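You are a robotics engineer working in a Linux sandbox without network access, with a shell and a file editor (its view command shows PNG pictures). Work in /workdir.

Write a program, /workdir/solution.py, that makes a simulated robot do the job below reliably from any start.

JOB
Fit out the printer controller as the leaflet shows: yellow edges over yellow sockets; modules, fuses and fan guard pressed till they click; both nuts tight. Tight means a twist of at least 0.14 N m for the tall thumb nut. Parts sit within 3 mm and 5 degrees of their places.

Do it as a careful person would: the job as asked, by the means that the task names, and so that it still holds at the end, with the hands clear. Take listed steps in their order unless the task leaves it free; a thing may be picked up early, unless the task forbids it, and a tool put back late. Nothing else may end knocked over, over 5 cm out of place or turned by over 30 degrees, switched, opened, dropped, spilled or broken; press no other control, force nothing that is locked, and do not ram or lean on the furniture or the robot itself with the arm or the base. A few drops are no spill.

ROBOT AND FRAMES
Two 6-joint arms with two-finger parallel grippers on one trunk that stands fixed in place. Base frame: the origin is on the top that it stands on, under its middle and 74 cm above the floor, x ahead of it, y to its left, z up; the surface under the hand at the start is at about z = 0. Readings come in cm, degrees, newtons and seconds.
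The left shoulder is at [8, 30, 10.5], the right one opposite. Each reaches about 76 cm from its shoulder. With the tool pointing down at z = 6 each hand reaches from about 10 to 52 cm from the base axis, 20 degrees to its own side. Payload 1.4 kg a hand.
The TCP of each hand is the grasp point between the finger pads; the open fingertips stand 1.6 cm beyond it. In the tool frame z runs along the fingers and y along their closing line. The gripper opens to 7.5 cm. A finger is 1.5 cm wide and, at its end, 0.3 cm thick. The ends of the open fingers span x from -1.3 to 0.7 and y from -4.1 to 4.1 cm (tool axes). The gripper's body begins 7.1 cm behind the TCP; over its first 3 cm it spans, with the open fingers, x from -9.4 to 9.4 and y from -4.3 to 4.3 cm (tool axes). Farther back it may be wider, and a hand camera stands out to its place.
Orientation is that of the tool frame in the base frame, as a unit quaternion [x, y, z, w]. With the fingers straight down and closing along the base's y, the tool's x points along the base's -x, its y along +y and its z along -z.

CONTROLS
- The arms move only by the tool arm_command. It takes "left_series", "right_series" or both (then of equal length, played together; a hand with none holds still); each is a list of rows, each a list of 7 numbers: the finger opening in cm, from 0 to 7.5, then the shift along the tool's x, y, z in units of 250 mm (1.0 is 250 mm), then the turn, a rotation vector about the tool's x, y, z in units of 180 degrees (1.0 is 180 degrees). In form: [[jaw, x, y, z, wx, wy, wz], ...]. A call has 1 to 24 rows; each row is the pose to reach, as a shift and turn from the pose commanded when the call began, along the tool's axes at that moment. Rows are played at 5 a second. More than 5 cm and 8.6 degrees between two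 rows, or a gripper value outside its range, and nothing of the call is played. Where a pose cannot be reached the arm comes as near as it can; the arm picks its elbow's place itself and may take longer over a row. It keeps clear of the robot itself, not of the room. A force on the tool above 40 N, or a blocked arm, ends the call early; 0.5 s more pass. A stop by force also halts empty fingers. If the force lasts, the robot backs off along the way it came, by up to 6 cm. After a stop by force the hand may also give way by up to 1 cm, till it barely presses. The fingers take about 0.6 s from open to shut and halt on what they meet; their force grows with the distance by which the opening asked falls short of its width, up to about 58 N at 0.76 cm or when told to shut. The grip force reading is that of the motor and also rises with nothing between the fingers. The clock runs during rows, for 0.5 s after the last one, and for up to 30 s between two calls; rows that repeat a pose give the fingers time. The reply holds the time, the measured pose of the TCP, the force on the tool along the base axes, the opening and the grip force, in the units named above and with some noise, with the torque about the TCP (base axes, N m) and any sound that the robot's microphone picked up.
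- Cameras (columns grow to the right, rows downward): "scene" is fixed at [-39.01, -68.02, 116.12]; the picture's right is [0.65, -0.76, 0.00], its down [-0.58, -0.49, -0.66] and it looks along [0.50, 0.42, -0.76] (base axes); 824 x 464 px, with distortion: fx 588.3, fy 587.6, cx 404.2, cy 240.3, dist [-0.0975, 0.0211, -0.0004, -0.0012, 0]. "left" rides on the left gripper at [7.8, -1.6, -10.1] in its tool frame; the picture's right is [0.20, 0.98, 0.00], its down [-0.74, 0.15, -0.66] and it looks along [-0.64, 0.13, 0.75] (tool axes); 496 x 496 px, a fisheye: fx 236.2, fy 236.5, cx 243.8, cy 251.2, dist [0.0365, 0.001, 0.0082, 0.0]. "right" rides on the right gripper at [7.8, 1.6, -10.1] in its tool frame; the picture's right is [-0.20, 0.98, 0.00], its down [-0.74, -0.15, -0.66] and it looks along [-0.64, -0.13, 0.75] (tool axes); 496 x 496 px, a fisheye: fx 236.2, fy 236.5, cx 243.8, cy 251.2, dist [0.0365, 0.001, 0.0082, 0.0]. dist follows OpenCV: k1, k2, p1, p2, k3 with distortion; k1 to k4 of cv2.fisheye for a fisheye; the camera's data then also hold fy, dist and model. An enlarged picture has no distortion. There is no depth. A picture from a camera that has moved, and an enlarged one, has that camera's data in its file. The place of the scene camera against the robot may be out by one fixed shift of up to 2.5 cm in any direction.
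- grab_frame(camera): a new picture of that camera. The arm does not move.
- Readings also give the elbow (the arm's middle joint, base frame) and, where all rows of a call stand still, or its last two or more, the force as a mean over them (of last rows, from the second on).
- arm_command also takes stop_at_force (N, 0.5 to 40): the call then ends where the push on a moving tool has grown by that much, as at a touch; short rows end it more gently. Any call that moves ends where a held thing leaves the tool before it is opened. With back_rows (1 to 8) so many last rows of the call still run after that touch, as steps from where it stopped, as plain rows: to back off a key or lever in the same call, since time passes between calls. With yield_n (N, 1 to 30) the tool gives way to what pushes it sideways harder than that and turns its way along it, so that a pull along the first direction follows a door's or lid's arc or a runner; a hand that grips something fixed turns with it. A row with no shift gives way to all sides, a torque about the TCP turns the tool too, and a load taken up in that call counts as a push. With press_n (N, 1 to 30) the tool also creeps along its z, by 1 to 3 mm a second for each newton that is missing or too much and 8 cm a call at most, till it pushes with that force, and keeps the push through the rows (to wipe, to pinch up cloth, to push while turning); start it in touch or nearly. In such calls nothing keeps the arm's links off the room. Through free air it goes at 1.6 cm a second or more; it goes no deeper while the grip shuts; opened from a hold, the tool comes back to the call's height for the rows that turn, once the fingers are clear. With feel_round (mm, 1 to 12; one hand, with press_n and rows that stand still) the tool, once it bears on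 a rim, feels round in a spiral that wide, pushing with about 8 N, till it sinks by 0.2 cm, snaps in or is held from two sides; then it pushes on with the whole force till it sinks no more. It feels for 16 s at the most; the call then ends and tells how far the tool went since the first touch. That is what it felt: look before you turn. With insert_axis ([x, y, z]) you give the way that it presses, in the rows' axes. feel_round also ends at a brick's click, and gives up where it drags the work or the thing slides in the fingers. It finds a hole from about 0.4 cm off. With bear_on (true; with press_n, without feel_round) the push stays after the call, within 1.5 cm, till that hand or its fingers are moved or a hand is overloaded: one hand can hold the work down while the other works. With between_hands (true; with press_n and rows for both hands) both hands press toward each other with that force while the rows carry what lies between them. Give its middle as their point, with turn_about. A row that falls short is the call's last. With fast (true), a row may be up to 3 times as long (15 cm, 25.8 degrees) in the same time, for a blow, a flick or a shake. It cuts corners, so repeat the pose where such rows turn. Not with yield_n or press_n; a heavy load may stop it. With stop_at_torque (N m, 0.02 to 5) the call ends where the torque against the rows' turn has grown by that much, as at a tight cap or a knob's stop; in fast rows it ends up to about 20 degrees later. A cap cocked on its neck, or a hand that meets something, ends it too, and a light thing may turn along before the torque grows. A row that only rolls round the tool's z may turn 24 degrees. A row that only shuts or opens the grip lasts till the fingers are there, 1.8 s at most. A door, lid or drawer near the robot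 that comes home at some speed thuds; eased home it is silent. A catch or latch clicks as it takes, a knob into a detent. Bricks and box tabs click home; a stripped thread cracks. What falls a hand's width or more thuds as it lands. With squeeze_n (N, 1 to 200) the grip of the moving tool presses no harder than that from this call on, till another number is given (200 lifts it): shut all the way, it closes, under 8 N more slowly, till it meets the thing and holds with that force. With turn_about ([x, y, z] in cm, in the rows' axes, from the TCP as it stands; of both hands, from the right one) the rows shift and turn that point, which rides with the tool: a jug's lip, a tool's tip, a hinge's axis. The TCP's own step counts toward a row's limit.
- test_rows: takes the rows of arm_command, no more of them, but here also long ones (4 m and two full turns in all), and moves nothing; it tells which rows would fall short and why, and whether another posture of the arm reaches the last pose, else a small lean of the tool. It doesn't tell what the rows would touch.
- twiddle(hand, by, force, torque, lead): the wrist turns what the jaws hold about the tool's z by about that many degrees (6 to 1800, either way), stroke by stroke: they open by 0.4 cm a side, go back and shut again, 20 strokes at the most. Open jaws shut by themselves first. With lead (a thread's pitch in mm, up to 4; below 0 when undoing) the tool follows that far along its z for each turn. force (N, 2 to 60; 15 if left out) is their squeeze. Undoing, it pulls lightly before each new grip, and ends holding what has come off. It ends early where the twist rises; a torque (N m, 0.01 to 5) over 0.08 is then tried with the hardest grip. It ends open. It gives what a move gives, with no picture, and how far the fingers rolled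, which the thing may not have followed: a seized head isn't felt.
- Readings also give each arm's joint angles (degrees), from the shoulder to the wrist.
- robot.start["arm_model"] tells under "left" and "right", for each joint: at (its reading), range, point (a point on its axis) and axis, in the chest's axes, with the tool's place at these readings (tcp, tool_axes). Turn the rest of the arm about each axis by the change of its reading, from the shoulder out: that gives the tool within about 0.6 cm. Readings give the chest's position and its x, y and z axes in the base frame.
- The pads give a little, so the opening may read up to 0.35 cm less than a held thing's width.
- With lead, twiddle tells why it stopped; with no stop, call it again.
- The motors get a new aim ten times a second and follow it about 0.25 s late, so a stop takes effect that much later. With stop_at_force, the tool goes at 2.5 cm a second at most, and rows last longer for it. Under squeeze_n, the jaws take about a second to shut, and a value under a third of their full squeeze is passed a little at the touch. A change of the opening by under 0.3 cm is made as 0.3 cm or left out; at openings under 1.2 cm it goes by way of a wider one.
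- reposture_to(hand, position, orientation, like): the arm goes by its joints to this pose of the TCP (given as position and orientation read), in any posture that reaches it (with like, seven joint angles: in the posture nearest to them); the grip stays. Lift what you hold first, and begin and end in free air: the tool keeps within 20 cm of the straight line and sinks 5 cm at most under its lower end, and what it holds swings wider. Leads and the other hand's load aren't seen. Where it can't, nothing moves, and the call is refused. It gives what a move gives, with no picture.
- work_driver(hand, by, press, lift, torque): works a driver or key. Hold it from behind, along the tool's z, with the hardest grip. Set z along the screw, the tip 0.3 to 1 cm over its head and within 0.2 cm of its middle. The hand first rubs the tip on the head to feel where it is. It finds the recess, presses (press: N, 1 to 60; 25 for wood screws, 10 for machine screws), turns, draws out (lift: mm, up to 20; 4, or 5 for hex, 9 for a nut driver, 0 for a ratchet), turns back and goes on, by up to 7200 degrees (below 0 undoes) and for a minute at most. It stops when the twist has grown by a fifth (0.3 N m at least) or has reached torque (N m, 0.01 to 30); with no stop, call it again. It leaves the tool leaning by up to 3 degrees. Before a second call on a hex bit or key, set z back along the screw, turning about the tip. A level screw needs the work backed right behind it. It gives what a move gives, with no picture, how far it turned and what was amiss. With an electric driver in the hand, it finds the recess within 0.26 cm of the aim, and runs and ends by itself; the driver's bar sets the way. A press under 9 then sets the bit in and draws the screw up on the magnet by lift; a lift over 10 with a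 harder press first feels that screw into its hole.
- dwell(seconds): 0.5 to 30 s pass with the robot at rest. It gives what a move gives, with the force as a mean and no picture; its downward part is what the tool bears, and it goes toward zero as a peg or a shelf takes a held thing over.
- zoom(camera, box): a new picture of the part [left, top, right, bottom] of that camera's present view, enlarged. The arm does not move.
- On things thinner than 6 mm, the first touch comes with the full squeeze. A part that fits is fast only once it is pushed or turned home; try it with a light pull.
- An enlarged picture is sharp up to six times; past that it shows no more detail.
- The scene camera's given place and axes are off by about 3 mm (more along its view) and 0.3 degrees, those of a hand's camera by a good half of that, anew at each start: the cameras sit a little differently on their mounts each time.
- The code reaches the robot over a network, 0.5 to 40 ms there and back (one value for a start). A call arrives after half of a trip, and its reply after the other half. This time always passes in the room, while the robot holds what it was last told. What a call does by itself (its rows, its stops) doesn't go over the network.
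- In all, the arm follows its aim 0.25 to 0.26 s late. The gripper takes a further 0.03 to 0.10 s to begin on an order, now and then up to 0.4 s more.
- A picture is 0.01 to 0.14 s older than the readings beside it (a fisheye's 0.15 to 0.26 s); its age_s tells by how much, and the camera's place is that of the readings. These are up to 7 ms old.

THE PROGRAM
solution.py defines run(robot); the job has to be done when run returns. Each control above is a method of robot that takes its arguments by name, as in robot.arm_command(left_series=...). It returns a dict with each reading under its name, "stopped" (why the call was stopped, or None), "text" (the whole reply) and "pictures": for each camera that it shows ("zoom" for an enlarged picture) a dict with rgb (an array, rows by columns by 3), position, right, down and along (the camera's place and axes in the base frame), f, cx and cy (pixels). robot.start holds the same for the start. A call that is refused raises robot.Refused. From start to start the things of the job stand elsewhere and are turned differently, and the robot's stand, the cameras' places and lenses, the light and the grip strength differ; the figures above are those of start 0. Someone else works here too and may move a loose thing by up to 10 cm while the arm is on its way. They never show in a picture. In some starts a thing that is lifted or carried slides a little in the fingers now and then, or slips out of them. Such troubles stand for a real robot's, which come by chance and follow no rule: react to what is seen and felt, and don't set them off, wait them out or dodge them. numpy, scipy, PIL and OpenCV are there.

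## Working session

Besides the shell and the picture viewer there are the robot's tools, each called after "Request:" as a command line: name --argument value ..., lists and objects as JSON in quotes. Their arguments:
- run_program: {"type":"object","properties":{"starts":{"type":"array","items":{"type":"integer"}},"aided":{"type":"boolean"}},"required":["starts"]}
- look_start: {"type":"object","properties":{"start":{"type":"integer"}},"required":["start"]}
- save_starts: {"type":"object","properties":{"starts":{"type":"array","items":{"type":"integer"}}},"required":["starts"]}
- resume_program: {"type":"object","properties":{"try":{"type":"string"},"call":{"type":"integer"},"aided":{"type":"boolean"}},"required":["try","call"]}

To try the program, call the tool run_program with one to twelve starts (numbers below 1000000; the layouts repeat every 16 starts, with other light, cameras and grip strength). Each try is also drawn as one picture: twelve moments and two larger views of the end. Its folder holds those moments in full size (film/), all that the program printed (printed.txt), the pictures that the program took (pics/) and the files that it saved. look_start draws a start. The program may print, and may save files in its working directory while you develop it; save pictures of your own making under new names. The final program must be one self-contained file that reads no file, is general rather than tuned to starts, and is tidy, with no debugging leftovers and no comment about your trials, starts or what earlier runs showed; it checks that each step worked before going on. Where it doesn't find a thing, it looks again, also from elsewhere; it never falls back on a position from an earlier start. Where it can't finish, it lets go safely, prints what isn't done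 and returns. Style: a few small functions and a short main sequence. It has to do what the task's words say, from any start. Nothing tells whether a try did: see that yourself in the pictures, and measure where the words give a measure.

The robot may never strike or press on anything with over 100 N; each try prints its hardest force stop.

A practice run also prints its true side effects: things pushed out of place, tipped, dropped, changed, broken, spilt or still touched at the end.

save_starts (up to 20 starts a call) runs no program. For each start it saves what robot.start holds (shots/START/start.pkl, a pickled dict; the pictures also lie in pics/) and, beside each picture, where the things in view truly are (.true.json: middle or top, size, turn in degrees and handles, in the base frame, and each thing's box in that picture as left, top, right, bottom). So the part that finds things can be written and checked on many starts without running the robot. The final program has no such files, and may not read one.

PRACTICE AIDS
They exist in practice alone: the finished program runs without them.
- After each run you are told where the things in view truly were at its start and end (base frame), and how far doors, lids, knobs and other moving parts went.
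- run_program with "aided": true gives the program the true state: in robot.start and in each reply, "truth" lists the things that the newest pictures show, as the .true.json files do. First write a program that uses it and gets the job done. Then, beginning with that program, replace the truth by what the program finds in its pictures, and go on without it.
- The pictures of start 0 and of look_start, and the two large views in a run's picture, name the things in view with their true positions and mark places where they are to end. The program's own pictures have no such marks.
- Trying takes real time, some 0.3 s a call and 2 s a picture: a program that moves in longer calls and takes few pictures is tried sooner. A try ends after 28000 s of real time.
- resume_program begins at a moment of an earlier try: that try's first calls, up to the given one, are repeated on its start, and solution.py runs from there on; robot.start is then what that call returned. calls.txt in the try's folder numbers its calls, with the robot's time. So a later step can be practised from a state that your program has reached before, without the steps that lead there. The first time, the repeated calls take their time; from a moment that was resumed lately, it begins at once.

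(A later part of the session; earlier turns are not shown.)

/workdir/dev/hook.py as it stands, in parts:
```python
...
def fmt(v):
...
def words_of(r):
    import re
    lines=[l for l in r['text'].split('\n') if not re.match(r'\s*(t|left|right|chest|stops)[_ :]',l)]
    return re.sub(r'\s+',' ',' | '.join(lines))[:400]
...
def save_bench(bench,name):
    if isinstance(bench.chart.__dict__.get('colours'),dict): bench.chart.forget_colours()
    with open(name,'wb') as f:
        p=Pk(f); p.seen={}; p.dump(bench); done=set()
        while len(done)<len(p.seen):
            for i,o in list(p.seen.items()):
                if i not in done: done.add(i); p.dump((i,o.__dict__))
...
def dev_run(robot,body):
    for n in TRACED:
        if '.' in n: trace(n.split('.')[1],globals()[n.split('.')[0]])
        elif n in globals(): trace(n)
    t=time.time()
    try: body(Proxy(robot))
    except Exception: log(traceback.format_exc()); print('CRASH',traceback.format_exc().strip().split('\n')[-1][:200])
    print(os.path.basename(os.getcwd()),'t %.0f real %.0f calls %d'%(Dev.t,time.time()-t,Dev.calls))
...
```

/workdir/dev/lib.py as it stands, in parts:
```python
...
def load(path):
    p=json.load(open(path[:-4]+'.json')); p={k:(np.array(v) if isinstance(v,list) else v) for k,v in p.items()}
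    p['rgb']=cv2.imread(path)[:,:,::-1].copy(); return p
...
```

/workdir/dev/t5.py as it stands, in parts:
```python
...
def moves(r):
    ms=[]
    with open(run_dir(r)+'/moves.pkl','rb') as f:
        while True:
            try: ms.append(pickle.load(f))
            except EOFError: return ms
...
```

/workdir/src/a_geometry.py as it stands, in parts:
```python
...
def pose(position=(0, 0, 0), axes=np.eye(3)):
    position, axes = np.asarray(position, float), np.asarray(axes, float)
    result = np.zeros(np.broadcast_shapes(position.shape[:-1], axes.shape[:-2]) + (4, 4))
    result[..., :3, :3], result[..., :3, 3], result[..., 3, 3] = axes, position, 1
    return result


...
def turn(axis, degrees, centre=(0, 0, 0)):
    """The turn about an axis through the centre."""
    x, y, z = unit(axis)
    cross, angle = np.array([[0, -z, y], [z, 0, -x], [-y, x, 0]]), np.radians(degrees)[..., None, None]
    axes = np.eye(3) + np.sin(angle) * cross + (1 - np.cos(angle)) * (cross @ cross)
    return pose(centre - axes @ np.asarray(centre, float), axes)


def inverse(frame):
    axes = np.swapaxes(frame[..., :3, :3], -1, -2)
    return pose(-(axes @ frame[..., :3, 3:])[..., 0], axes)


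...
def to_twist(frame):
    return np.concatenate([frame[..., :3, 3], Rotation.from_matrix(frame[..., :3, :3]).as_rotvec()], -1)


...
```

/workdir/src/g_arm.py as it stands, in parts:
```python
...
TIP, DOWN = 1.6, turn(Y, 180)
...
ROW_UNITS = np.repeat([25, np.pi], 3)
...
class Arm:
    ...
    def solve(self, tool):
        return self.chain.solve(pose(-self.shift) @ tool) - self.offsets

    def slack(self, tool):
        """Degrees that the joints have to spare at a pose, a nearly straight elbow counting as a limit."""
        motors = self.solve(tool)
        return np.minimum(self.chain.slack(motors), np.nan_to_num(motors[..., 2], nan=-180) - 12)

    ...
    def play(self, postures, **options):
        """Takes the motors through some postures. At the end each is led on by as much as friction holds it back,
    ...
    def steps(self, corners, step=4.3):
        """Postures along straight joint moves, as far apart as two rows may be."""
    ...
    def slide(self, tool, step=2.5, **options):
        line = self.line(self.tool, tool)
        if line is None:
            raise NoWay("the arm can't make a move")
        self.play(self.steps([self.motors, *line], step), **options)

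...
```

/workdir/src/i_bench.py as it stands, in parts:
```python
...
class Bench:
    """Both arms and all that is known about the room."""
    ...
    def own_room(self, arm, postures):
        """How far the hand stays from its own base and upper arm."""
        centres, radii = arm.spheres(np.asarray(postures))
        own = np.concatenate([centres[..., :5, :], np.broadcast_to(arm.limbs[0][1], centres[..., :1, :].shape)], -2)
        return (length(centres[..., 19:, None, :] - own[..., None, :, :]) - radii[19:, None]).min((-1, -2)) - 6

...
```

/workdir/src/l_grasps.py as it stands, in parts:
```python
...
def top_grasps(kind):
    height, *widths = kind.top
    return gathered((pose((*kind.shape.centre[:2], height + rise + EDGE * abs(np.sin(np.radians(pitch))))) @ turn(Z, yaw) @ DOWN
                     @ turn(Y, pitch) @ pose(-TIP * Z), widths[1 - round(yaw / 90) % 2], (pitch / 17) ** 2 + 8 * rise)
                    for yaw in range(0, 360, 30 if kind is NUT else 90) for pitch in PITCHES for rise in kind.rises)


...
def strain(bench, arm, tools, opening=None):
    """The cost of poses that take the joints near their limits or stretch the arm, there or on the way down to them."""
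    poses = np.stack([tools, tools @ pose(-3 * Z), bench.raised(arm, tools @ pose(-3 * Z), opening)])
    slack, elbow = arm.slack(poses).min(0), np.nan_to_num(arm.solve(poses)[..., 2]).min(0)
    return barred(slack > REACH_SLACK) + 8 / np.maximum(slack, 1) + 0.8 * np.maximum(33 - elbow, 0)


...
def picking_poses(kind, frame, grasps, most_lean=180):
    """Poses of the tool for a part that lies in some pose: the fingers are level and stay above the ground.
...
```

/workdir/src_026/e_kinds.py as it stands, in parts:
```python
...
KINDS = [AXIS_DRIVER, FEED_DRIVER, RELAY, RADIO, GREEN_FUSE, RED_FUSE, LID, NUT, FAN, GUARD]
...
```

```bash
cd /workdir; cat src/i_bench.py; cat dev/build.py; ls dev
```

```text
# ---------------------------------------------------------------- the bench, and getting about over it

CRUISE = 7.5  # the height that clears all parts


class Bench:
    """Both arms and all that is known about the room."""

    def __init__(self, robot):
        self.arms = [Arm(robot, side) for side in ("left", "right")]
        self.arms[0].other, self.arms[1].other = self.arms[::-1]
        self.chart, self.random = Chart(), np.random.default_rng(0)
        self.board, self.leaflet, self.fitted, self.notes = None, None, [], []
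        self.looks, self.misses = [], []  # points with the ray that they were looked at by; poses of picks that failed

    def note(self, point, kind):
        """Remembers what lies at a point: a kind of part, or None."""
        self.forget(point)
        self.notes.append((point, kind))

    def forget(self, point):
        self.notes = [note for note in self.notes if length(note[0][:2] - point[:2]) > 2.2]

    def nearest(self, point):
        return min(self.arms, key=lambda arm: length(arm.chain.points[0] - point))

    def fixtures(self, floor=0.0, visiting=None):
        """Solids to keep clear of. The far end of the bench is open only about a point that is to be visited."""
        solids = [box(0, 0, 400, 400, -10, floor, "wood"), rod(0, 0, 11, 0, 8, "dark"), box(-7, 0, 20, 9, 0, 90, "dark"),
                  box(90, 0, 40, 400, 0, 90, "grey")]
        lane = (0, 0) if visiting is None or visiting[0] < FAR - 14 else self.chart.lane(visiting[1])
        solids += [box(FAR + 20, y, 40, 200, 0, 22, "grey") for y in np.add(lane, (-100, 100))]
        if self.lid_top():
            solids += placed(self.board, [box(0, 0, 6, 21, 0, self.lid_top() - 1.5, "light"), box(0, 0, 6, 6, 0, self.lid_top(), "teal")])
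        if self.leaflet is None:
            return solids + [box(FAR + 15, 0, 40, 400, 0, 12, "grey")]
        return solids + placed(self.leaflet, [(*[np.array([(0, y, 0), (19.5, y, 0), (13.5, y, 26.7)])[::-1] for y in (-21.2, 21.2)], "light")])

    def gaps(self, arm, postures, solids, opening=None):
        """For each posture, how far the arm stays from the solids. Its upper arm may be low."""
        centres, radii = arm.spheres(np.asarray(postures), opening)
        return (Shape(solids, 99).clearance(centres) - radii)[..., 3:].min(-1)

    def own_room(self, arm, postures):
        """How far the hand stays from its own base and upper arm."""
        centres, radii = arm.spheres(np.asarray(postures))
        own = np.concatenate([centres[..., :5, :], np.broadcast_to(arm.limbs[0][1], centres[..., :1, :].shape)], -2)
        return (length(centres[..., 19:, None, :] - own[..., None, :, :]) - radii[19:, None]).min((-1, -2)) - 6

    def folded(self, arm, postures):
        return self.own_room(arm, postures) < 0

    def route(self, arm, start, goal, visiting=None):
        """Corners of a clear way between two postures, or None."""
        solids = self.fixtures(CRUISE - 1.5, visiting) + arm.other.solids()

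        def margins(postures):
            return np.min([self.gaps(arm, postures, solids), arm.chain.slack(postures), self.own_room(arm, postures)], 1)

        def clear(corners):
            return (margins(np.concatenate([np.linspace(a, b, int(abs(a - b).max() / 4) + 2) for a, b in itertools.pairwise(corners)])) > least).all()

        least = np.minimum((1.5, 0, 0), margins(np.array([start, goal])) - 0.3)
        ways = [[start, goal]]
        for wander in np.linspace(0.1, 1.5, 120):
            lift = wander * (self.random.normal(size=6) * (12, 10, 10, 18, 18, 8) - (0, 25, 0, 15, 0, 0))
            shares = np.sort(self.random.uniform(-0.2, 1.2, self.random.integers(1, 3))).clip(0, 1)
            ways.append([start, *(start + share * (goal - start) + lift for share in shares), goal])
        return next(filter(clear, ways), None)

    def raised(self, arm, tools, opening=None):
        """Poses lifted till the fingers and their load clear all parts; far ones are also drawn in, to stay in reach."""
        centres, radii = arm.spheres(arm.motors, opening)
        lowest = moved(tools, moved(inverse(arm.tool), centres[radii == 0]))[..., 2].min(-1)
        lift, outward = np.maximum(self.cruise(tools[..., :3, 3]) - lowest, 0), (tools[..., :3, 3] - arm.chain.points[0]) * (1, 1, 0)
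        return pose(lift[..., None] * (Z - unit(outward) * np.clip(length(outward) / 12 - 2.8, 0, 0.8)[..., None])) @ tools

    def cruise(self, points):
        near_lid = self.lid_top() > 0 and length(points[..., :2] - self.board[:2, 3]) < 16
        return np.where(near_lid, self.lid_top() + 1.5, CRUISE)

    def lid_top(self):
        return LID_REST + 6.4 if any(kind is LID for kind, _ in self.fitted) else 0

    def travel(self, arm, tool):
        """Goes to a pose: straight up from among the parts, over them by a clear way, and straight down."""
        start, end = self.raised(arm, arm.tool), self.raised(arm, tool)
        first, last = arm.line(arm.tool, start) or [arm.motors], arm.line(end, tool)
        way = last and self.route(arm, first[-1], arm.solve(end), max(start[:3, 3], end[:3, 3], key=lambda point: point[0]))
        if not way:
            raise NoWay("no clear way")
        arm.play(arm.steps([arm.motors, *first, *way, *last]))

    def park(self, arm):
        """Draws an arm back to its own side, out of the other's way."""
        x, y, _ = arm.chain.points[0]
        tool = pose((x + 21, 1.33 * y, 22)) @ turn(Z, 25 * np.sign(y)) @ turn(Y, 140)
        if apart(arm.tool, tool)[0] > 3:
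            self.travel(arm, tool)

    def make_room(self, arm, tool):
        """Parks the other arm if it is near the way to a pose."""
        postures = np.linspace(arm.motors, arm.solve(self.raised(arm, tool)), 8)
        if not self.gaps(arm, postures, arm.other.solids()).min() > 7:
            self.park(arm.other)

    def viewpoints(self, arm, points, distances, slant=0.45, count=4000):
        """Reachable poses of the tool that each have one of the points in clear view."""
        points = np.reshape(points, (-1, 3))[self.random.integers(len(np.reshape(points, (-1, 3))), size=count)]
        backs = unit(self.random.normal(size=(count, 3)) * (slant, slant, 0) + Z)
        eyes = points + backs * self.random.uniform(*distances, (count, 1))
        tools = frame_along(-backs, self.random.normal(size=(count, 3)), eyes) @ turn(X, -26) @ inverse(arm.mount)
        tools = tools[arm.slack(tools) > 5]
        postures = arm.solve(tools)
        solids = self.fixtures(CRUISE) + arm.other.solids()
        return tools[:600][(self.gaps(arm, postures[:600], solids) > 1.5) & ~self.folded(arm, postures[:600])]

    def effort(self, arm, tools):
        """About how many seconds it takes to get to poses."""
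        return length((arm.solve(tools) - arm.motors) * (1.2, 1, 1, 1, 1, 1)) / 40

    def go_to_best(self, arm, tools, costs):
        for tool in tools[np.argsort(costs)[:4]]:
            with contextlib.suppress(NoWay):
                return self.travel(arm, tool)
        raise NoWay("nowhere to look from")
"""build.py [final | EXTRA.py ...]: src/*.py -> solution.py, with the tracing hook unless final."""
import glob,sys
parts=[open(f).read().strip('\n') for f in sorted(glob.glob('/workdir/src/*.py'))]
args=sys.argv[1:]
if args!=['final']: parts+=[open('/workdir/dev/'+f).read() for f in ['hook.py']+args]
text='\n\n\n'.join(parts)+'\n'
compile(text,'solution.py','exec'); open('/workdir/solution.py','w').write(text); print(text.count('\n'),'lines')
__pycache__
b1.py
ba.py
benches
board0.pkl
board1.pkl
build.py
c1.py
c2.py
c3.py
c4.py
c5.py
c6.py
c7.py
cal_008_start0.pkl
cal_008_start16.pkl
cal_008_start32.pkl
cs.py
d247.py
driver1.pkl
ed.py
ex.py
f1.py
f2.py
f3.py
f4.py
f5.py
f6.py
f7.py
fan1.pkl
far.py
far2.py
fuse1.pkl
gs.py
guard1.pkl
ho.py
hook.py
i1.py
i2.py
i3.py
i4.py
ident.pkl
ident2.pkl
idstat.pkl
idstat.py
im.py
lg
lib.py
lid1.pkl
mont.py
n1.py
n2.py
n3.py
n4.py
nut1.pkl
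nutdim.py
nutdim.txt
old_solids.py
p1.py
p2.py
p3.py
pm.py
q1.py
q10.py
q11.py
q12.py
q13.py
q14.py
q2.py
q3.py
q4.py
q5.py
q6.py
q7.py
q8.py
q9.py
r_fric.py
r_full.py
r_pick.py
r_play.py
r_res.py
r_survey.py
r_try.py
r_x.py
radio1.pkl
relay1.pkl
res
s1.py
s2.py
s3.py
s4.py
s5.py
sm
src_before_refactor
t1.py
t2.py
t3.py
t4.py
t5.py
t6.py
t7.py
t8.py
t9.py
v1.py
x2.py
```

```bash
cd /workdir; grep -E "^ *(1263|1265|1289|1291|144[5-9]|145[0-9]) " runs/034_start300/log.txt | cut -c1-330 | head -40; cat dev/hook.py
```

```text
1263 2441.7      . arm l 13  jaw 5.42 gap 5.46 grip 0 p [ 14.19 -22.43   4.86] F [-1  3  0]   
1263 2441.7      take_hold left fan [14.67 -24.16 0.28 z(-0.09 0.11 0.99) x(-0.22 -0.97 0.09)] [3.32 4.92]   False
1263 2441.7        close_in left fan [14.67 -24.16 0.28 z(-0.09 0.11 0.99) x(-0.22 -0.97 0.09)]  
1265 2442.8          . arm l 7  jaw 5.42 gap 5.46 grip 0 p [ 14.11 -24.23   4.89] F [0 4 0]   
1289 2473.2      . arm r 10  jaw 5.42 gap 5.42 grip 0 p [ 14.07 -25.1    9.46] F [ 1 -1  1]  cpu 4.6 
1289 2473.2      take_hold right fan [14.59 -24.08 -0.05 z(0.02 0.00 1.00) x(-0.23 -0.97 0.01)] [3.32 4.92]   False
1289 2473.2        close_in right fan [14.59 -24.08 -0.05 z(0.02 0.00 1.00) x(-0.23 -0.97 0.01)]  
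1291 2474.1          . arm r 8  jaw 5.42 gap 5.42 grip 0 p [ 14.17 -25.1    9.43] F [2 1 1]   
1445 2672.5          identify  right fan [ 15.25 -23.75   0.6 ]
1446 2672.5            ~ search axis driver <[15.94 -24.80 0.09 z(0.27 0.47 -0.84) x(-0.09 -0.85 -0.51)] share 0.16 n 600>
1446 2672.5            ~ search relay <[14.97 -25.11 -0.51 z(-0.06 0.91 0.40) x(1.00 0.06 -0.00)] share 0.12 n 407>
1446 2672.5            ~ search radio <[14.35 -24.73 0.05 z(0.28 0.58 0.77) x(0.29 0.71 -0.64)] share 0.04 n 372>
1446 2672.5            ~ search thumb nut <[16.38 -24.95 2.71 z(-0.97 0.22 0.03) x(-0.18 -0.86 0.48)] share 0.48 n 213>
1446 2672.5            ~ search fan <[14.70 -23.97 -0.13 z(0.01 0.01 1.00) x(0.22 0.97 -0.01)] share 0.62 n 478>
1446 2672.5          = identify (fan, [14.68 -24.01 -0.05 z(0.01 0.01 1.00) x(0.22 0.97 -0.01)])
1446 2672.5        = inspect [14.68 -24.01 -0.05 z(0.01 0.01 1.00) x(0.22 0.97 -0.01)]
1446 2672.5      = find (right, [14.68 -24.01 -0.05 z(0.01 0.01 1.00) x(0.22 0.97 -0.01)])
1447 2680.7      . arm r 14  jaw 5.51 gap 5.42 grip 0 p [ 22.29 -21.71  11.43] F [-1  1 -2]  cpu 4.6 
1448 2684.1      . arm r 14  jaw 5.51 gap 5.42 grip 0 p [ 16.83 -25.     5.33] F [0 0 2]   
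1448 2684.1      take_hold right fan [14.68 -24.01 -0.05 z(0.01 0.01 1.00) x(0.22 0.97 -0.01)] [3.41 5.01]   False
1448 2684.1        close_in right fan [14.68 -24.01 -0.05 z(0.01 0.01 1.00) x(0.22 0.97 -0.01)]  
1449 2684.1          ~ track fan <[14.41 -24.10 -0.03 z(0.02 0.01 1.00) x(0.22 0.97 -0.01)] share 0.66 n 470>
1450 2685.9          . arm r 6  jaw 5.51 gap 5.42 grip 0 p [ 16.28 -24.82   4.26] F [ 0 -1  1]   
1451 2685.9          ~ track fan <[14.38 -23.97 -0.02 z(0.02 0.00 1.00) x(0.22 0.98 -0.01)] share 0.65 n 474>
1452 2688.0          . arm r 7  jaw 5.51 gap 5.42 grip 0 p [ 15.69 -24.64   2.57] F [ 2 -3  6]   
1453 2689.7          . arm r 6  jaw 5.51 gap 5.42 grip 1 p [ 15.79 -24.63   2.58] F [-1 -1  0]   
1453 2689.7        = close_in [14.38 -23.97 -0.02 z(0.02 0.00 1.00) x(0.22 0.98 -0.01)]
1454 2690.9        . arm r 2  jaw 0.00 gap 3.92 grip 60 p [ 15.89 -24.57   2.55] F [0 0 1]   
1455 2691.8        . arm r 2  jaw 0.00 gap 3.92 grip 60 p [ 15.89 -24.57   2.55] F [1 1 1]   
1456 2693.7      . arm r 7  jaw 0.00 gap 3.92 grip 60 p [ 16.86 -24.8    5.89] F [ 0  0 -1]   
1456 2693.7    = pick_up right
1456 2693.7    look_in_hand  right
1457 2693.7      ~ track fan <[15.58 -24.46 3.33 z(0.00 -0.01 1.00) x(0.39 0.92 0.01)] share 0.59 n 441>
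1457 2693.7      SETBACK nowhere to look from
1457 2693.7    SETBACK nowhere to look from
1457 2693.7  take_stock 
1458 2694.8    . arm r 2  jaw 0.00 gap 3.92 grip 60 p [ 16.86 -24.8    5.89] F [ 1  1 -1]   
1458 2694.8  fetch  fan (0, 0, 6.19) 
1458 2694.8    look_in_hand  right
1459 2694.8      ~ track fan <[15.60 -24.46 3.33 z(0.00 -0.01 1.00) x(0.39 0.92 0.01)] share 0.59 n 441>
# ================================================================ development hook
import json, os, pickle, time, traceback, sys, io
np.set_printoptions(precision=2, suppress=True, linewidth=200)
class Dev: calls=0; t=0.; depth=0; file=None; cases=[]; truth={}; bench=None; cpu=0.; offset=0; limit=10**9
def log(*a):
    if Dev.file is None: Dev.file=open('log.txt','w',buffering=1)
    print('%4d %6.1f'%(Dev.calls,Dev.t),'  '*Dev.depth,*a,file=Dev.file)
def fmt(v):
    if isinstance(v,Arm): return v.side
    if isinstance(v,Kind): return v.name
    if isinstance(v,Sighting): return '<%s share %.2f n %d>'%(fmt(v.frame),v.share,v.count)
    if isinstance(v,np.ndarray):
        if v.shape==(4,4): return '[%.2f %.2f %.2f z(%.2f %.2f %.2f) x(%.2f %.2f %.2f)]'%(*v[:3,3],*v[:3,2],*v[:3,0])
        return str(v) if v.size<8 else 'array%s'%(v.shape,)
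    if isinstance(v,(tuple,list)): return '('+', '.join(fmt(e) for e in v[:6])+')'
    if isinstance(v,float): return '%.2f'%v
    if isinstance(v,(int,str,bool,type(None),np.bool_)): return str(v)
    return ''
class Proxy:
    def __init__(s,robot): s.robot=robot; s.start=robot.start; s.Refused=robot.Refused; s.note(robot.start)
    def note(s,r):
        for c,p in r.get('pictures',{}).items():
            os.makedirs('my',exist_ok=True); p['file']='%s/my/%03d_%s.png'%(os.getcwd(),Dev.calls,c); cv2.imwrite(p['file'],p['rgb'][...,::-1],[cv2.IMWRITE_PNG_COMPRESSION,1])
            json.dump({k:np.asarray(v).tolist() for k,v in p.items() if k!='rgb'},open(p['file'][:-4]+'.json','w'))
        Dev.t=r.get('t',Dev.t)
    def __getattr__(s,name):
        def call(**k):
            t=time.process_time()-Dev.cpu
            if Dev.calls>Dev.limit: raise RuntimeError('call budget')
            try: r=getattr(s.robot,name)(**k)
            except s.Refused as e: log('REFUSED',name,e); raise
            Dev.calls+=1; s.note(r); Dev.cpu=time.process_time()
            if name not in('zoom','grab_frame'):
                side=k.get('hand') or ('left' if 'left_series' in k else 'right'); rows=k.get(side+'_series',[[0]])
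                words=r['text'].split('\n')[0] if 'left_position' in r else r['text']
                log('.',name[:3],side[0],len(rows),{a:b for a,b in k.items() if 'series' not in a and a not in('hand','insert_axis')} or '','jaw %.2f gap %.2f grip %.0f'%(rows[-1][0],r[side+'_finger_gap'],r[side+'_grip_force']),
                    'p',np.array(r[side+'_position']),'F',np.round(r[side+'_contact_force']).astype(int),'M%.2f'%r[side+'_moment'][2] if 'stop_at_torque' in k else '','cpu %.1f'%t if t>.5 else '',words_of(r))
            return r
        return call
def words_of(r):
    import re
    lines=[l for l in r['text'].split('\n') if not re.match(r'\s*(t|left|right|chest|stops)[_ :]',l)]
    return re.sub(r'\s+',' ',' | '.join(lines))[:400]
def shape_name(sh):
    for k in KINDS:
        if k.shape is sh: return k.name
    return 'board' if sh is BOARD else 'leaflet' if sh is LEAFLET else sh.solids
def trace(name,owner=None):
    f=getattr(owner,name) if owner else globals()[name]
    def g(*a,**k):
        log(name,*[fmt(v) for v in a],*['%s=%s'%(n,fmt(v)) for n,v in k.items()]); Dev.depth+=1
        try: r=f(*a,**k)
        except Setback as e: log('SETBACK',e); raise
        except (ValueError,IndexError) as e: log('SETBACK Error',traceback.format_exc()); raise
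        finally: Dev.depth-=1
        if r is not None: log('=',name,fmt(r))
        return r
    setattr(owner,name,g) if owner else globals().__setitem__(name,g)
def record(name):
    f=globals()[name]
    def g(view,shape,*a,**k):
        if getattr(Dev,'inside',0): return f(view,shape,*a,**k)
        Dev.inside=1
        try: r=f(view,shape,*a,**k)
        finally: Dev.inside=0
        n=shape_name(shape)
        vd=lambda view: dict(file=view.file,gain=view.gain,camera=view.camera,blockers=[(b.solids,T) for b,T in view.blockers])
        also=[vd(v) for v in a[3]] if name=='fit' and len(a)>3 else []
        with open('cases.pkl','ab') as out:
            pickle.dump(dict(fn=name,call=Dev.calls,**vd(view),also=also,shape=n,args=a[:3] if also else a,kw=k,frame=r.frame,share=r.share,count=r.count),out)
        log('~',name+'2'*bool(also),n if isinstance(n,str) else 'shape',fmt(r))
        return r
    globals()[name]=g
_init=View.__init__
def _view_init(s,picture,gain,*a,**k): _init(s,picture,gain,*a,**k); s.file=picture.get('file'); s.gain=gain
View.__init__=_view_init
for _n in ('fit','track','search'): record(_n)
TRACED='get_bearings sweep study_board find_leaflet'.split()
class Pk(pickle.Pickler):
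    def persistent_id(s,o):
        if isinstance(o,Kind): return ('kind',o.name)
        if isinstance(o,Proxy): return ('robot',)
        if type(o).__module__==Bench.__module__ and not isinstance(o,type):
            if id(o) in s.seen: return ('ref',id(o))
            s.seen[id(o)]=o; return ('obj',id(o),type(o).__name__)
def save_bench(bench,name):
    if isinstance(bench.chart.__dict__.get('colours'),dict): bench.chart.forget_colours()
    with open(name,'wb') as f:
        p=Pk(f); p.seen={}; p.dump(bench); done=set()
        while len(done)<len(p.seen):
            for i,o in list(p.seen.items()):
                if i not in done: done.add(i); p.dump((i,o.__dict__))
def load_bench(name,robot):
    objs={}
    class U(pickle.Unpickler):
        def persistent_load(s,k):
            if k[0]=='kind': return next(x for x in KINDS if x.name==k[1])
            if k[0]=='robot': return robot
            if k[0]=='obj': objs[k[1]]=object.__new__(globals()[k[2]])
            return objs[k[1]]
    with open(name,'rb') as f:
        u=U(f); bench=u.load()
        while True:
            try: i,d=u.load()
            except EOFError: return bench
            objs[i].__dict__.update(d)
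def dev_run(robot,body):
    for n in TRACED:
        if '.' in n: trace(n.split('.')[1],globals()[n.split('.')[0]])
        elif n in globals(): trace(n)
    t=time.time()
    try: body(Proxy(robot))
    except Exception: log(traceback.format_exc()); print('CRASH',traceback.format_exc().strip().split('\n')[-1][:200])
    print(os.path.basename(os.getcwd()),'t %.0f real %.0f calls %d'%(Dev.t,time.time()-t,Dev.calls))
def patch_bench(b):
    for a in b.arms: a.__dict__.setdefault('goes',0)
    if not hasattr(b,'looks'):
        b.looks,b.misses=[],[]; b.chart.relief=np.zeros(b.chart.quality.shape); b.chart.mark(board_shape(b),b.board,b.leaflet)
    return b
```

```bash
cd /workdir; for r in $(ls runs | grep -E "start(12|28|44|60|76|92|108|300)$"); do echo == $r; [ -f runs/$r/log.txt ] && dev/lg $r 0 3000 'take_hold \w+ fan \[|STEP 1[23]|DONE 12|body' 150; done 2>&1 | head -70; grep -il "test_rows" runs/*/calls.txt | head
```

```text
== 012_start12
== 026_start60
== 027_start76
== 034_start300
1205 STEP 12
1211 r 10 j5.42 g5.42 f0 p [14.37 -25.21 9.85] F [0 0 0] stopped in row 4 (right hand) the arm was blocked (arm near the robots body)
1211 SETBACK stopped in row 4 (right hand) the arm was blocked (arm near the robots body)
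1263 take_hold left fan [14.67 -24.16 .28 z(-.09 .11 .99)] [3.32 4.92] False
1289 take_hold right fan [14.59 -24.08 -.05 z(.02 .00 1.00)] [3.32 4.92] False
1316 take_hold left fan [14.45 -23.87 -.03 z(.02 .01 1.00)] [3.32 4.92] False
1344 take_hold left fan [14.79 -23.98 -.07 z(.01 .01 1.00)] [3.32 4.92] False
1371 take_hold right fan [14.88 -23.97 -.07 z(.01 .01 1.00)] [3.32 4.92] False
1395 take_hold right fan [15.04 -24.18 -.07 z(-.00 .01 1.00)] [3.32 4.92] False
1421 take_hold left fan [14.98 -24.22 -.06 z(.00 .02 1.00)] [3.32 4.92] False
1448 take_hold right fan [14.68 -24.01 -.05 z(.01 .01 1.00)] [3.41 5.01] False
1471 take_hold left fan [19.29 1.95 -.01 z(.00 -.00 1.00)] [3.32 4.92] False
1501 DONE 12
1501 STEP 13
runs/029_start90/calls.txt
```

```bash
cd /workdir; grep -n "test_rows" runs/029_start90/calls.txt | head -5; grep -n " tes " runs/029_start90/log.txt | cut -c1-500 | head -5; grep -l test_rows dev/*.py; cat dev/r_x.py | head -40; cat dev/r_full.py; cat dev/res; cat dev/r_res.py; cat runs/029_start90/printed.txt | cut -c1-600 | head -20
```

```text
72:72 160.8 s test_rows
def _x(robot):
    bench=load_bench('/workdir/runs/028_start90/bench8_58.pkl',robot); L=bench.arms[0]
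    for a in bench.arms: a.read(robot.start)
    L.opening=3.68; L.lead=np.zeros(6)
    f=open('/workdir/runs/028_start90/moves.pkl','rb')
    while True:
        m=pickle.load(f)
        if m['call']==66: break
    path=m['path']; L.lead=m['l0']
    slow=[]
    for a,b in itertools.pairwise([m['m0'],*path]): slow+=list(np.linspace(a,b,int(abs(a-b)[:3].max()/5)+2)[1:])
    L.play(slow); print(len(path),len(slow),L.motors,L.force)
    for k in range(3):
        robot.grab_frame(camera='left'); r=robot.dwell(seconds=0.5); print(r['t'],r['left_joint angles'],r['left_contact_force'])
def run(robot): dev_run(robot,_x)
TRACED+='find strays inspect identify pick_up close_in take_hold look_in_hand hand_over lay_down fetch chart_anew Bench.park Fitting.carry_out Fitting.post_watcher Fitting.press_home Fitting.screw_down Fitting.tighten take_stock clear_hands'.split()
_sight=Fitting.sight
def _logged(s):
    v=_sight(s); m=to_twist(inverse(s.goal)@s.part); log('miss',m[:3],np.round(np.degrees(m[3:]),1),'views',len(v),'held',fmt(s.arm.held)); return v
Fitting.sight=_logged
_step=do_step
def do_step(bench,kind,place):
    n=STEPS.index((kind,place)); save_bench(bench,'bench%d_%d.pkl'%(n,Dev.calls)); log('STEP',n); _step(bench,kind,place); log('DONE',n)
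_run=run
def run(robot): Dev.limit=2000; dev_run(robot,_run)
_play=Arm.play
def _logged_play(s,postures,**k):
    m0,l0=s.motors.copy(),s.lead.copy(); _play(s,postures,**k)
    with open('moves.pkl','ab') as f: pickle.dump(dict(side=s.side,m0=m0,l0=l0,path=np.array(postures),m1=s.motors.copy(),call=Dev.calls,force=s.force),f)
Arm.play=_logged_play
#!/bin/bash
# usage: res RUN STEP [steps to do, python list] : builds a solution that resumes from that bench; prints the call number
cd /workdir; f=$(ls runs/$1/bench$2_*.pkl | tail -1); c=${f##*_}; c=${c%.pkl}
cat > dev/r_res.py <<EOT
def _resumed(robot):
    bench=load_bench('/workdir/$f',robot); Dev.calls=$c; Dev.limit=$c+${4:-400}
    for a in bench.arms: a.read(robot.start)
    try:
        for n in ${3:-range(len(bench.fitted),14)}: do_step(bench,*STEPS[n])
    except (Setback,DeadEnd) as e: print('stopped',e)
    clear_hands(bench)
def run(robot): dev_run(robot,_resumed)
EOT
python dev/build.py r_full.py r_res.py; echo call $c
def _resumed(robot):
    bench=load_bench('/workdir/runs/023_start0/bench11_908.pkl',robot); Dev.calls=908; Dev.limit=908+450
    for a in bench.arms: a.read(robot.start)
    try:
        for n in [11,12,13]: do_step(bench,*STEPS[n])
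    except (Setback,DeadEnd) as e: print('stopped',e)
    clear_hands(bench)
def run(robot): dev_run(robot,_resumed)
t: 157.9
left_position: [61.39, 29.77, 5.19]
left_orientation: [0.714, -0.632, 0.277, 0.12]
left_contact_force: [-4.8, -1.8, -1.1]
left_mean force: [-4.99, -0.86, 0.0]
left_moment: [0.11, -0.33, -0.04]
left_finger_gap: 3.71
left_grip_force: 0.0
left_joint angles: [-13.3, 68.0, 0.0, 28.2, 75.7, 55.7, 86.1]
left_elbow: [31.81, 36.1, 20.39]
right_position: [24.36, -61.22, 23.52]
right_orientation: [0.942, 0.063, -0.036, 0.329]
right_contact_force: [0.6, -0.5, 0.0]
right_mean force: [-0.18, 0.4, 0.05]
right_moment: [0.06, 0.0, 0.0]
right_finger_gap: 7.49
right_grip_force: 0.0
right_joint angles: [-55.8, -10.0, 0.0, 98.3, 59.0, 111.9, 110.0]
right_elbow: [4.49, -27.9, 36.49]
left joints allow a turn about the tool's z of: [0.0, -30.0]grep: runs/029_start90/log.txt: No such file or directory
```

```bash
cd /workdir; cat runs/029_start90/printed.txt | cut -c1-700 | tail -n +21 | head -20; cat dev/r_try.py | head -30
```

```text
chest position: [0.01, 0.0, 10.49]
chest axes: [[1.0, 0.0, 0.0], [0.0, 1.0, 0.0], [0.0, 0.0, 1.0]]
t: 160.8
left_position: [61.57, 29.8, 5.14]
left_orientation: [0.713, -0.633, 0.279, 0.117]
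left_contact_force: [-4.5, -1.3, -0.8]
left_mean force: [-4.95, -1.73, -1.07]
left_moment: [0.05, -0.37, 0.01]
left_finger_gap: 3.71
left_grip_force: 0.1
left_joint angles: [-13.3, 68.5, 0.0, 27.4, 75.5, 55.7, 86.2]
left_elbow: [31.82, 36.11, 20.2]
right_position: [24.36, -61.22, 23.52]
right_orientation: [0.942, 0.063, -0.036, 0.329]
right_contact_force: [-0.4, 0.7, 0.5]
right_mean force: [-0.17, 0.2, 0.08]
right_moment: [0.06, 0.0, 0.03]
right_finger_gap: 7.49
right_grip_force: 0.0
right_joint angles: [-55.8, -10.0, 0.0, 98.3, 59.0, 111.9, 110.0]
TRACED+='find inspect identify pick_up close_in take_hold look_in_hand hand_over lay_down fetch line_up fit_part chart_anew Bench.park'.split()
PLAN={0:[4,6,7,8],3:[9,10,11,12,13],4:[7,8,4,6],5:[9,10,12,13]}
def body(robot):
    bench=Bench(robot); get_bearings(bench,robot.start['pictures'])
    for n in PLAN[int(os.getcwd().split('start')[-1])]:
        kind,place=STEPS[n]
        save_bench(bench,'bench%d_%d.pkl'%(n,Dev.calls)); log('STEP',n)
        try:
            arm,goal=fetch(bench,kind,place); fit_part(bench,arm,goal); bench.fitted.append((kind,place))
        except (Setback,Missing) as e:
            log('FAILED',n,e); print('failed',n,e)
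            if any(a.load for a in bench.arms) or kind is LID: return
def run(robot): dev_run(robot,body)
```

```bash
cd /workdir; cat > dev/r_x.py <<'EOF'
def _x(robot):
    bench=Bench(robot); L,R=bench.arms
    fan=next(k for k in KINDS if k.name=='fan')
    frame=pose((14.6,-24.1,0))@turn(Z,-13)
    g=top_grasps(fan); tools=picking_poses(fan,frame,g)[0]
    n=0
    for arm in (R,L):
        ok=np.flatnonzero(np.isfinite(strain(bench,arm,tools,3)))
        for k in ok[::max(len(ok)//5,1)]:
            ts=np.array([pose(8*Z)@tools[k],tools[k]])
            rows=(to_twist(inverse(arm.reading)@ts)/ROW_UNITS).tolist()
            try: r=robot.robot.test_rows(**{arm.side+'_series':[[5.4,*x] for x in rows]})
            except robot.Refused as e: print('refused',e); continue
            print(arm.side,k,fmt(tools[k]),arm.solve(tools[k]).round(),'own',bench.own_room(arm,arm.solve(tools[k])).round(1)); print('   ',{a:b for a,b in r.items() if a not in('pictures',)} if not n else words_of(r)); n+=1
def run(robot): dev_run(robot,_x)
EOF
python dev/build.py r_x.py
```

```text
2371 lines
```

Request:
run_program --starts '[12]'

```text
start 12: the program ran to its end; ended at 0 s after 9 calls; force stops 0; side effects: none; picture: runs/035_start12/film.png
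truly, at the start (base frame, cm): controller lid middle [45.4, -39.5, 3.1], turned 12.0 degrees; cooling fan middle [14.9, -23.9, 0.5], turned -13.0 degrees; axis driver middle [20.7, 17.1, 0.7], turned -126.0 degrees; axis driver middle [49.3, -0.4, 0.7], turned -105.0 degrees; axis driver middle [31.6, 7.3, 0.9], turned 90.0 degrees; feed driver middle [24.7, -10.7, 0.8], turned 168.0 degrees; heater relay middle [52.6, 31.6, 0.8], turned -151.0 degrees; heater relay middle [47.2, -9.5, 0.8], turned -56.0 degrees; radio module middle [44.0, 36.4, 0.8], turned -149.0 degrees; red fuse middle [28.7, 24.8, 0.8], turned -6.0 degrees; green fuse middle [31.8, 32.0, 0.9], turned 149.0 degrees; fan guard middle [15.4, -7.2, 0.4], turned -7.0 degrees; tall thumb nut middle [20.0, -16.4, 1.0], turned 137.0 degrees; tall thumb nut middle [21.2, -31.4, 1.0], turned 54.0 degrees; parts pad middle [34.0, 22.0, 0.3], turned -90.0 degrees; fuse holder middle [46.0, 22.0, 0.6], turned -90.0 degrees
truly, at the end (base frame, cm): controller lid middle [45.4, -39.5, 3.1], turned 12.0 degrees; cooling fan middle [14.9, -23.9, 0.5], turned -13.0 degrees; axis driver middle [20.7, 17.1, 0.7], turned -126.0 degrees; axis driver middle [49.3, -0.4, 0.7], turned -105.0 degrees; axis driver middle [31.6, 7.3, 0.9], turned 90.0 degrees; feed driver middle [24.7, -10.7, 0.8], turned 168.0 degrees; heater relay middle [52.6, 31.6, 0.8], turned -151.0 degrees; heater relay middle [47.2, -9.5, 0.8], turned -56.0 degrees; radio module middle [44.0, 36.4, 0.8], turned -149.0 degrees; red fuse middle [28.7, 24.8, 0.8], turned -6.0 degrees; green fuse middle [31.8, 32.0, 0.9], turned 149.0 degrees; fan guard middle [15.4, -7.2, 0.4], turned -7.0 degrees; tall thumb nut middle [20.0, -16.4, 1.0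], turned 137.0 degrees; tall thumb nut middle [21.2, -31.4, 1.0], turned 54.0 degrees; parts pad middle [34.0, 22.0, 0.3], turned -90.0 degrees; fuse holder middle [46.0, 22.0, 0.6], turned -90.0 degrees
right 0 [14.60 -24.10 1.75 z(0.00 -0.00 -1.00) x(-0.97 0.22 -0.00)] [ 21. -27. 150.  57.  90.  34.] own -0.6
    {'stopped': None, 'text': "right hand would fall short: row 2 (row 2: the arm would meet the robot's body; short by 5.4 cm and 0.0 degrees; another posture of the arm reaches the last pose)", 'right hand would fall short': "row 2 (row 2: the arm would meet the robot's body; short by 5.4 cm and 0.0 degrees; another posture of the arm reaches the last pose)"}
right 2 [14.28 -24.03 1.84 z(0.20 -0.05 -0.98) x(-0.95 0.22 -0.21)] [ 32. -41. 154.  58.  99.  45.] own -2.3
    
right 4 [13.97 -23.95 1.85 z(0.40 -0.09 -0.91) x(-0.89 0.21 -0.41)] [ 52. -49. 157.  62. 112.  63.] own -3.6
    
right 8 [14.67 -23.78 1.84 z(-0.05 -0.20 -0.98) x(-0.22 -0.95 0.21)] [ 53. -12. 144.  59.  95. -24.] own -3.1
    
right 10 [14.75 -23.47 1.85 z(-0.09 -0.40 -0.91) x(-0.21 -0.89 0.41)] [ 57.   2. 138.  63.  98. -19.] own -2.5
    
left 17 [13.97 -23.95 1.85 z(0.40 -0.09 -0.91) x(0.89 -0.21 0.41)] [  93.   64.   38.   73.  114. -101.] own 24.0
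    
left 19 [13.68 -23.89 1.79 z(0.57 -0.13 -0.81) x(0.79 -0.18 0.59)] [ 96.  63.  47.  65. 126. -99.] own 24.2
    
left 25 [14.75 -23.47 1.85 z(-0.09 -0.40 -0.91) x(0.21 0.89 -0.41)] [ 80.  55.  49.  54.  81. -22.] own 19.5
    
left 27 [14.81 -23.18 1.79 z(-0.13 -0.57 -0.81) x(0.18 0.79 -0.59)] [ 78.  42.  76.  29.  75. -21.] own 23.4
    
035_start12 t 0 real 2 calls 0
```

```bash
cd /workdir/dev; cat lib.py | head -60; cat > q15.py <<'EOF'
import pickle,glob,sys,numpy as np
np.set_printoptions(precision=1,suppress=True,linewidth=200)
for f in sorted(glob.glob('/workdir/runs/%s*/moves.pkl'%sys.argv[1])):
    h=open(f,'rb'); out=[]
    while True:
        try: m=pickle.load(h)
        except EOFError: break
        e=abs(m['m1']-m['path'][-1])
        if e.max()>2.5: out.append('%d%s:%.0f'%(m['call'],m['side'][0],e.max()))
    print(f.split('/')[-2],len(out),' '.join(out[:14]))
EOF
python q15.py '03[0-4]'
```

```text
import glob,os,sys,pickle,time,json
for _f in sorted(glob.glob('/workdir/src/*.py')): exec(compile(open(_f).read(),_f,'exec'))
np.set_printoptions(precision=3,suppress=True,linewidth=200)
def shot(s): return pickle.load(open(f'/workdir/shots/{s}/start.pkl','rb'))
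def truth(s):
    out=[]
    for c in ('scene','left','right'):
        for t in json.load(open(f'/workdir/shots/{s}/pics/000_{c}.true.json'))['things']:
            if not any(t['name']==o['name'] and t['centre']==o['centre'] for o in out): out.append(t)
    return out
def load(path):
    p=json.load(open(path[:-4]+'.json')); p={k:(np.array(v) if isinstance(v,list) else v) for k,v in p.items()}
    p['rgb']=cv2.imread(path)[:,:,::-1].copy(); return p
def show(ims,name='m',cols=None):
    cols=cols or len(ims); H=max(i.shape[0] for i in ims); W=max(i.shape[1] for i in ims)
    ims=[np.pad(i,((0,H-i.shape[0]+2),(0,W-i.shape[1]+2),(0,0))) for i in ims]; ims+=[ims[0]*0]*(-len(ims)%cols)
    cv2.imwrite(f'/workdir/pics/{name}.png',np.vstack([np.hstack(ims[i:i+cols]) for i in range(0,len(ims),cols)])[:,:,::-1])
def plot(x,ys,title='',size=(300,220),line=False):
    im=np.full((size[1],size[0],3),255,np.uint8); x=np.asarray(x,float); ys=np.atleast_2d(np.asarray(ys,float))
    x0,x1,y0,y1=x.min(),x.max(),np.nanmin(ys),np.nanmax(ys); f=lambda a,b:(int(10+(a-x0)/(x1-x0+1e-9)*(size[0]-20)),int(size[1]-10-(b-y0)/(y1-y0+1e-9)*(size[1]-35)))
    cv2.line(im,f(x0,0),f(x1,0),(180,)*3); cv2.line(im,f(0,y0),f(0,y1),(180,)*3)
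    for y,c in zip(ys,[(200,0,0),(0,0,200),(0,150,0),(0,0,0),(200,120,0),(160,0,160)]):
        for i,(a,b) in enumerate(zip(x,y)):
            if np.isfinite(b):
                cv2.circle(im,f(a,b),2,c,-1)
                if line and i: cv2.line(im,f(x[i-1],y[i-1]),f(a,b),c)
    cv2.putText(im,'%s x %.2f..%.2f y %.2f..%.2f'%(title,x0,x1,y0,y1),(2,12),0,.38,(0,0,0)); return im
def view_of(p,gain=1.,blockers=()):
    if isinstance(p,str): p=load(p)
    return View(p,gain,frame_along(p['along'],p['right'],p['position']),blockers)
def draw(v,items,size=None,crop=None):
    im=(255*np.clip(v.rgb,0,1)**.7).astype(np.uint8)
    for (sh,T),c in zip(items,[(255,0,255),(0,255,255),(255,255,0),(0,255,0)]*9):
        for u in np.round(v.pixels(moved(T,Outline(v,sh,T,3000).points))).astype(int): im[u[1],u[0]]=c; im[u[1]+1,u[0]]=(255,255,255)
    if crop:
        sh,T=items[0]; C=moved(T,sh.centre); r=int(min(400,crop*sh.radius*v.focal/length(C-v.eye))); c=np.clip(v.pixels(C),0,495).astype(int)+r
        im=np.pad(im,((r,r),(r,r),(0,0)))[c[1]-r:c[1]+r,c[0]-r:c[0]+r]
    return cv2.resize(im,(size,size),interpolation=cv2.INTER_AREA) if size else im
def label(im,t): im=im.copy(); cv2.putText(im,t,(2,11),0,.38,(0,0,0),3); cv2.putText(im,t,(2,11),0,.38,(255,255,255)); return im
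exec(compile(open('/workdir/dev/hook.py').read().split("_init=View.__init__")[0],'hook','exec'))
exec(compile('class Pk'+open('/workdir/dev/hook.py').read().split("class Pk")[1],'hook','exec'))
np.set_printoptions(precision=2,suppress=True,linewidth=200)
def run_dir(r): return r if '/' in r else '/workdir/runs/'+r
def bench_of(r,name='bench.pkl'): return patch_bench(load_bench(glob.glob(run_dir(r)+'/'+name)[0],None))
def cases(r):
    out=[]
    with open(run_dir(r)+'/cases.pkl','rb') as f:
        while True:
            try: out.append(pickle.load(f))
            except EOFError: return out
def case_view(c): return View(load(c['file']),c['gain'],c['camera'],[(Shape(s,99),T) for s,T in c['blockers']])
def case_shape(c):
    n=c['shape']
    return Shape(n,.15) if not isinstance(n,str) else BOARD if n=='board' else LEAFLET if n=='leaflet' else next(k.shape for k in KINDS if k.name==n)
def chart_image(ch): return (255*np.clip(ch.rgb*np.where(ch.ignored[...,None],.45,1),0,1)**.7).astype(np.uint8)[::-1,::-1].copy()
def chart_px(ch,p): c=(np.asarray(p)[:2]-ch.points[0,0,:2])/CHART_CELL; return int(ch.quality.shape[1]-1-c[1]),int(ch.quality.shape[0]-1-c[0])

def plan_bench(s):
    b=load_bench('/workdir/dev/benches/%d.pkl'%s,None); patch_bench(b); b.notes=[]
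    for a in b.arms: a.palm_spheres=np.concatenate([beads(*l) for l in palm(a.mount[:3,3])]); a.palm_solids=[bar(*l) for l in palm(a.mount[:3,3])]
034_start300 70 1265l:6 1267l:5 1269l:5 1271l:7 1272l:7 1275l:8 1276l:8 1279l:9 1280l:9 1289r:11 1291r:15 1293r:15 1295r:15 1297r:20
034_start301 1 449l:3
034_start302 0 
034_start303 3 346r:4 530l:4 872r:4
034_start304 1 476l:3
034_start305 0 
034_start306 1 1110l:3
034_start307 0 
034_start308 0 
034_start309 1 425l:3
034_start310 1 352r:3
034_start311 0 
```

```bash
cd /workdir; cat > dev/r_x.py <<'EOF'
def _x(robot):
    bench=Bench(robot); L,R=bench.arms
    for a in (L,R):
        x,y,_=a.chain.points[0]
        a.slide(pose((30,y,22))@DOWN); a.play(a.steps([a.motors,a.solve(pose((x + 21, 1.33 * y, 22)) @ turn(Z, 25 * np.sign(y)) @ turn(Y, 140))]))
    rng=np.random.default_rng(1); out=[]
    while len(out)<1500:
        arm=(L,R)[rng.integers(2)]; where=rng.choice(3,p=(.45,.4,.15))
        base=[arm.chain.points[0],arm.other.chain.points[0],np.zeros(3)][where]*(1,1,0)
        p=base+turn(Z,rng.uniform(-100,100))[:3,0]*rng.uniform(*[(6,22),(6,18),(11,24)][where])+Z*rng.uniform(1.6,2.4)
        tool=pose(p)@turn(Z,rng.uniform(0,360))@DOWN@turn(Y,rng.uniform(-44,44))
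        up=pose(8*Z)@tool
        if min(arm.slack(tool),arm.slack(up))<4: continue
        ms=np.linspace(arm.motors,arm.solve(pose(4*Z)@up if arm.slack(pose(4*Z)@up)>1 else up),9)[1:]
        ts=np.array([*arm.chain.tool(ms),up,pose(4*Z)@tool,tool]); jaw=rng.uniform(2,5.6)
        rows=(to_twist(inverse(arm.reading)@ts)/ROW_UNITS).tolist()
        try: r=robot.robot.test_rows(**{arm.side+'_series':[[jaw,*x] for x in rows]})
        except robot.Refused as e: continue
        out.append(dict(side=arm.side,where=where,tool=tool,jaw=jaw,text=r['text']))
    pickle.dump(out,open('reach.pkl','wb')); save_bench(bench,'bench.pkl')
def run(robot): dev_run(robot,_x)
EOF
python dev/build.py r_x.py
```

```text
2377 lines
```

Request:
run_program --starts '[12]'

```text
start 12: the program ran to its end; ended at 0 s after 0 calls; force stops 0; side effects: none; picture: runs/036_start12/film.png
truly, at the start (base frame, cm): controller lid middle [45.4, -39.5, 3.1], turned 12.0 degrees; cooling fan middle [14.9, -23.9, 0.5], turned -13.0 degrees; axis driver middle [20.7, 17.1, 0.7], turned -126.0 degrees; axis driver middle [49.3, -0.4, 0.7], turned -105.0 degrees; axis driver middle [31.6, 7.3, 0.9], turned 90.0 degrees; feed driver middle [24.7, -10.7, 0.8], turned 168.0 degrees; heater relay middle [52.6, 31.6, 0.8], turned -151.0 degrees; heater relay middle [47.2, -9.5, 0.8], turned -56.0 degrees; radio module middle [44.0, 36.4, 0.8], turned -149.0 degrees; red fuse middle [28.7, 24.8, 0.8], turned -6.0 degrees; green fuse middle [31.8, 32.0, 0.9], turned 149.0 degrees; fan guard middle [15.4, -7.2, 0.4], turned -7.0 degrees; tall thumb nut middle [20.0, -16.4, 1.0], turned 137.0 degrees; tall thumb nut middle [21.2, -31.4, 1.0], turned 54.0 degrees; parts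 pad middle [34.0, 22.0, 0.3], turned -90.0 degrees; fuse holder middle [46.0, 22.0, 0.6], turned -90.0 degrees
truly, at the end (base frame, cm): controller lid middle [45.4, -39.5, 3.1], turned 12.0 degrees; cooling fan middle [14.9, -23.9, 0.5], turned -13.0 degrees; axis driver middle [20.7, 17.1, 0.7], turned -126.0 degrees; axis driver middle [49.3, -0.4, 0.7], turned -105.0 degrees; axis driver middle [31.6, 7.3, 0.9], turned 90.0 degrees; feed driver middle [24.7, -10.7, 0.8], turned 168.0 degrees; heater relay middle [52.6, 31.6, 0.8], turned -151.0 degrees; heater relay middle [47.2, -9.5, 0.8], turned -56.0 degrees; radio module middle [44.0, 36.4, 0.8], turned -149.0 degrees; red fuse middle [28.7, 24.8, 0.8], turned -6.0 degrees; green fuse middle [31.8, 32.0, 0.9], turned 149.0 degrees; fan guard middle [15.4, -7.2, 0.4], turned -7.0 degrees; tall thumb nut middle [20.0, -16.4, 1.0], turned 137.0 degrees; tall thumb nut middle [21.2, -31.4, 1.0], turned 54.0 degrees; parts pad middle [34.0, 22.0, 0.3], turned -90.0 degrees; fuse holder middle [46.0, 22.0, 0.6], turned -90.0 degrees
CRASH <run_path>.NoWay: the arm can't make a move
036_start12 t 0 real 0 calls 0
```

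```bash
cd /workdir; sed -i 's/a.slide(pose((30,y,22))@DOWN); //' dev/r_x.py; python dev/build.py r_x.py
```

```text
2377 lines
```

Request:
run_program --starts '[12]'

```text
start 12: the program ran to its end; ended at 62 s after 1502 calls; force stops 0; side effects: none; picture: runs/037_start12/film.png
truly, at the start (base frame, cm): controller lid middle [45.4, -39.5, 3.1], turned 12.0 degrees; cooling fan middle [14.9, -23.9, 0.5], turned -13.0 degrees; axis driver middle [20.7, 17.1, 0.7], turned -126.0 degrees; axis driver middle [49.3, -0.4, 0.7], turned -105.0 degrees; axis driver middle [31.6, 7.3, 0.9], turned 90.0 degrees; feed driver middle [24.7, -10.7, 0.8], turned 168.0 degrees; heater relay middle [52.6, 31.6, 0.8], turned -151.0 degrees; heater relay middle [47.2, -9.5, 0.8], turned -56.0 degrees; radio module middle [44.0, 36.4, 0.8], turned -149.0 degrees; red fuse middle [28.7, 24.8, 0.8], turned -6.0 degrees; green fuse middle [31.8, 32.0, 0.9], turned 149.0 degrees; fan guard middle [15.4, -7.2, 0.4], turned -7.0 degrees; tall thumb nut middle [20.0, -16.4, 1.0], turned 137.0 degrees; tall thumb nut middle [21.2, -31.4, 1.0], turned 54.0 degrees; parts pad middle [34.0, 22.0, 0.3], turned -90.0 degrees; fuse holder middle [46.0, 22.0, 0.6], turned -90.0 degrees
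truly, at the end (base frame, cm): controller lid middle [45.4, -39.5, 3.1], turned 12.0 degrees; cooling fan middle [14.9, -23.9, 0.5], turned -13.0 degrees; axis driver middle [49.3, -0.4, 0.7], turned -105.0 degrees; axis driver middle [31.6, 7.3, 0.9], turned 90.0 degrees; feed driver middle [24.7, -10.7, 0.8], turned 168.0 degrees; heater relay middle [52.6, 31.6, 0.8], turned -151.0 degrees; heater relay middle [47.2, -9.5, 0.8], turned -56.0 degrees; radio module middle [44.0, 36.4, 0.8], turned -149.0 degrees; red fuse middle [28.7, 24.8, 0.8], turned -6.0 degrees; green fuse middle [31.8, 32.0, 0.9], turned 149.0 degrees; fan guard middle [15.4, -7.2, 0.4], turned -7.0 degrees; tall thumb nut middle [20.0, -16.4, 1.0], turned 137.0 degrees; tall thumb nut middle [21.2, -31.4, 1.0], turned 54.0 degrees; parts pad middle [34.0, 22.0, 0.3], turned -90.0 degrees; fuse holder middle [46.0, 22.0, 0.6], turned -90.0 degrees; filament carton middle [63.0, 55.0, 10.3], turned -87.0 degrees
037_start12 t 6 real 369 calls 2
```

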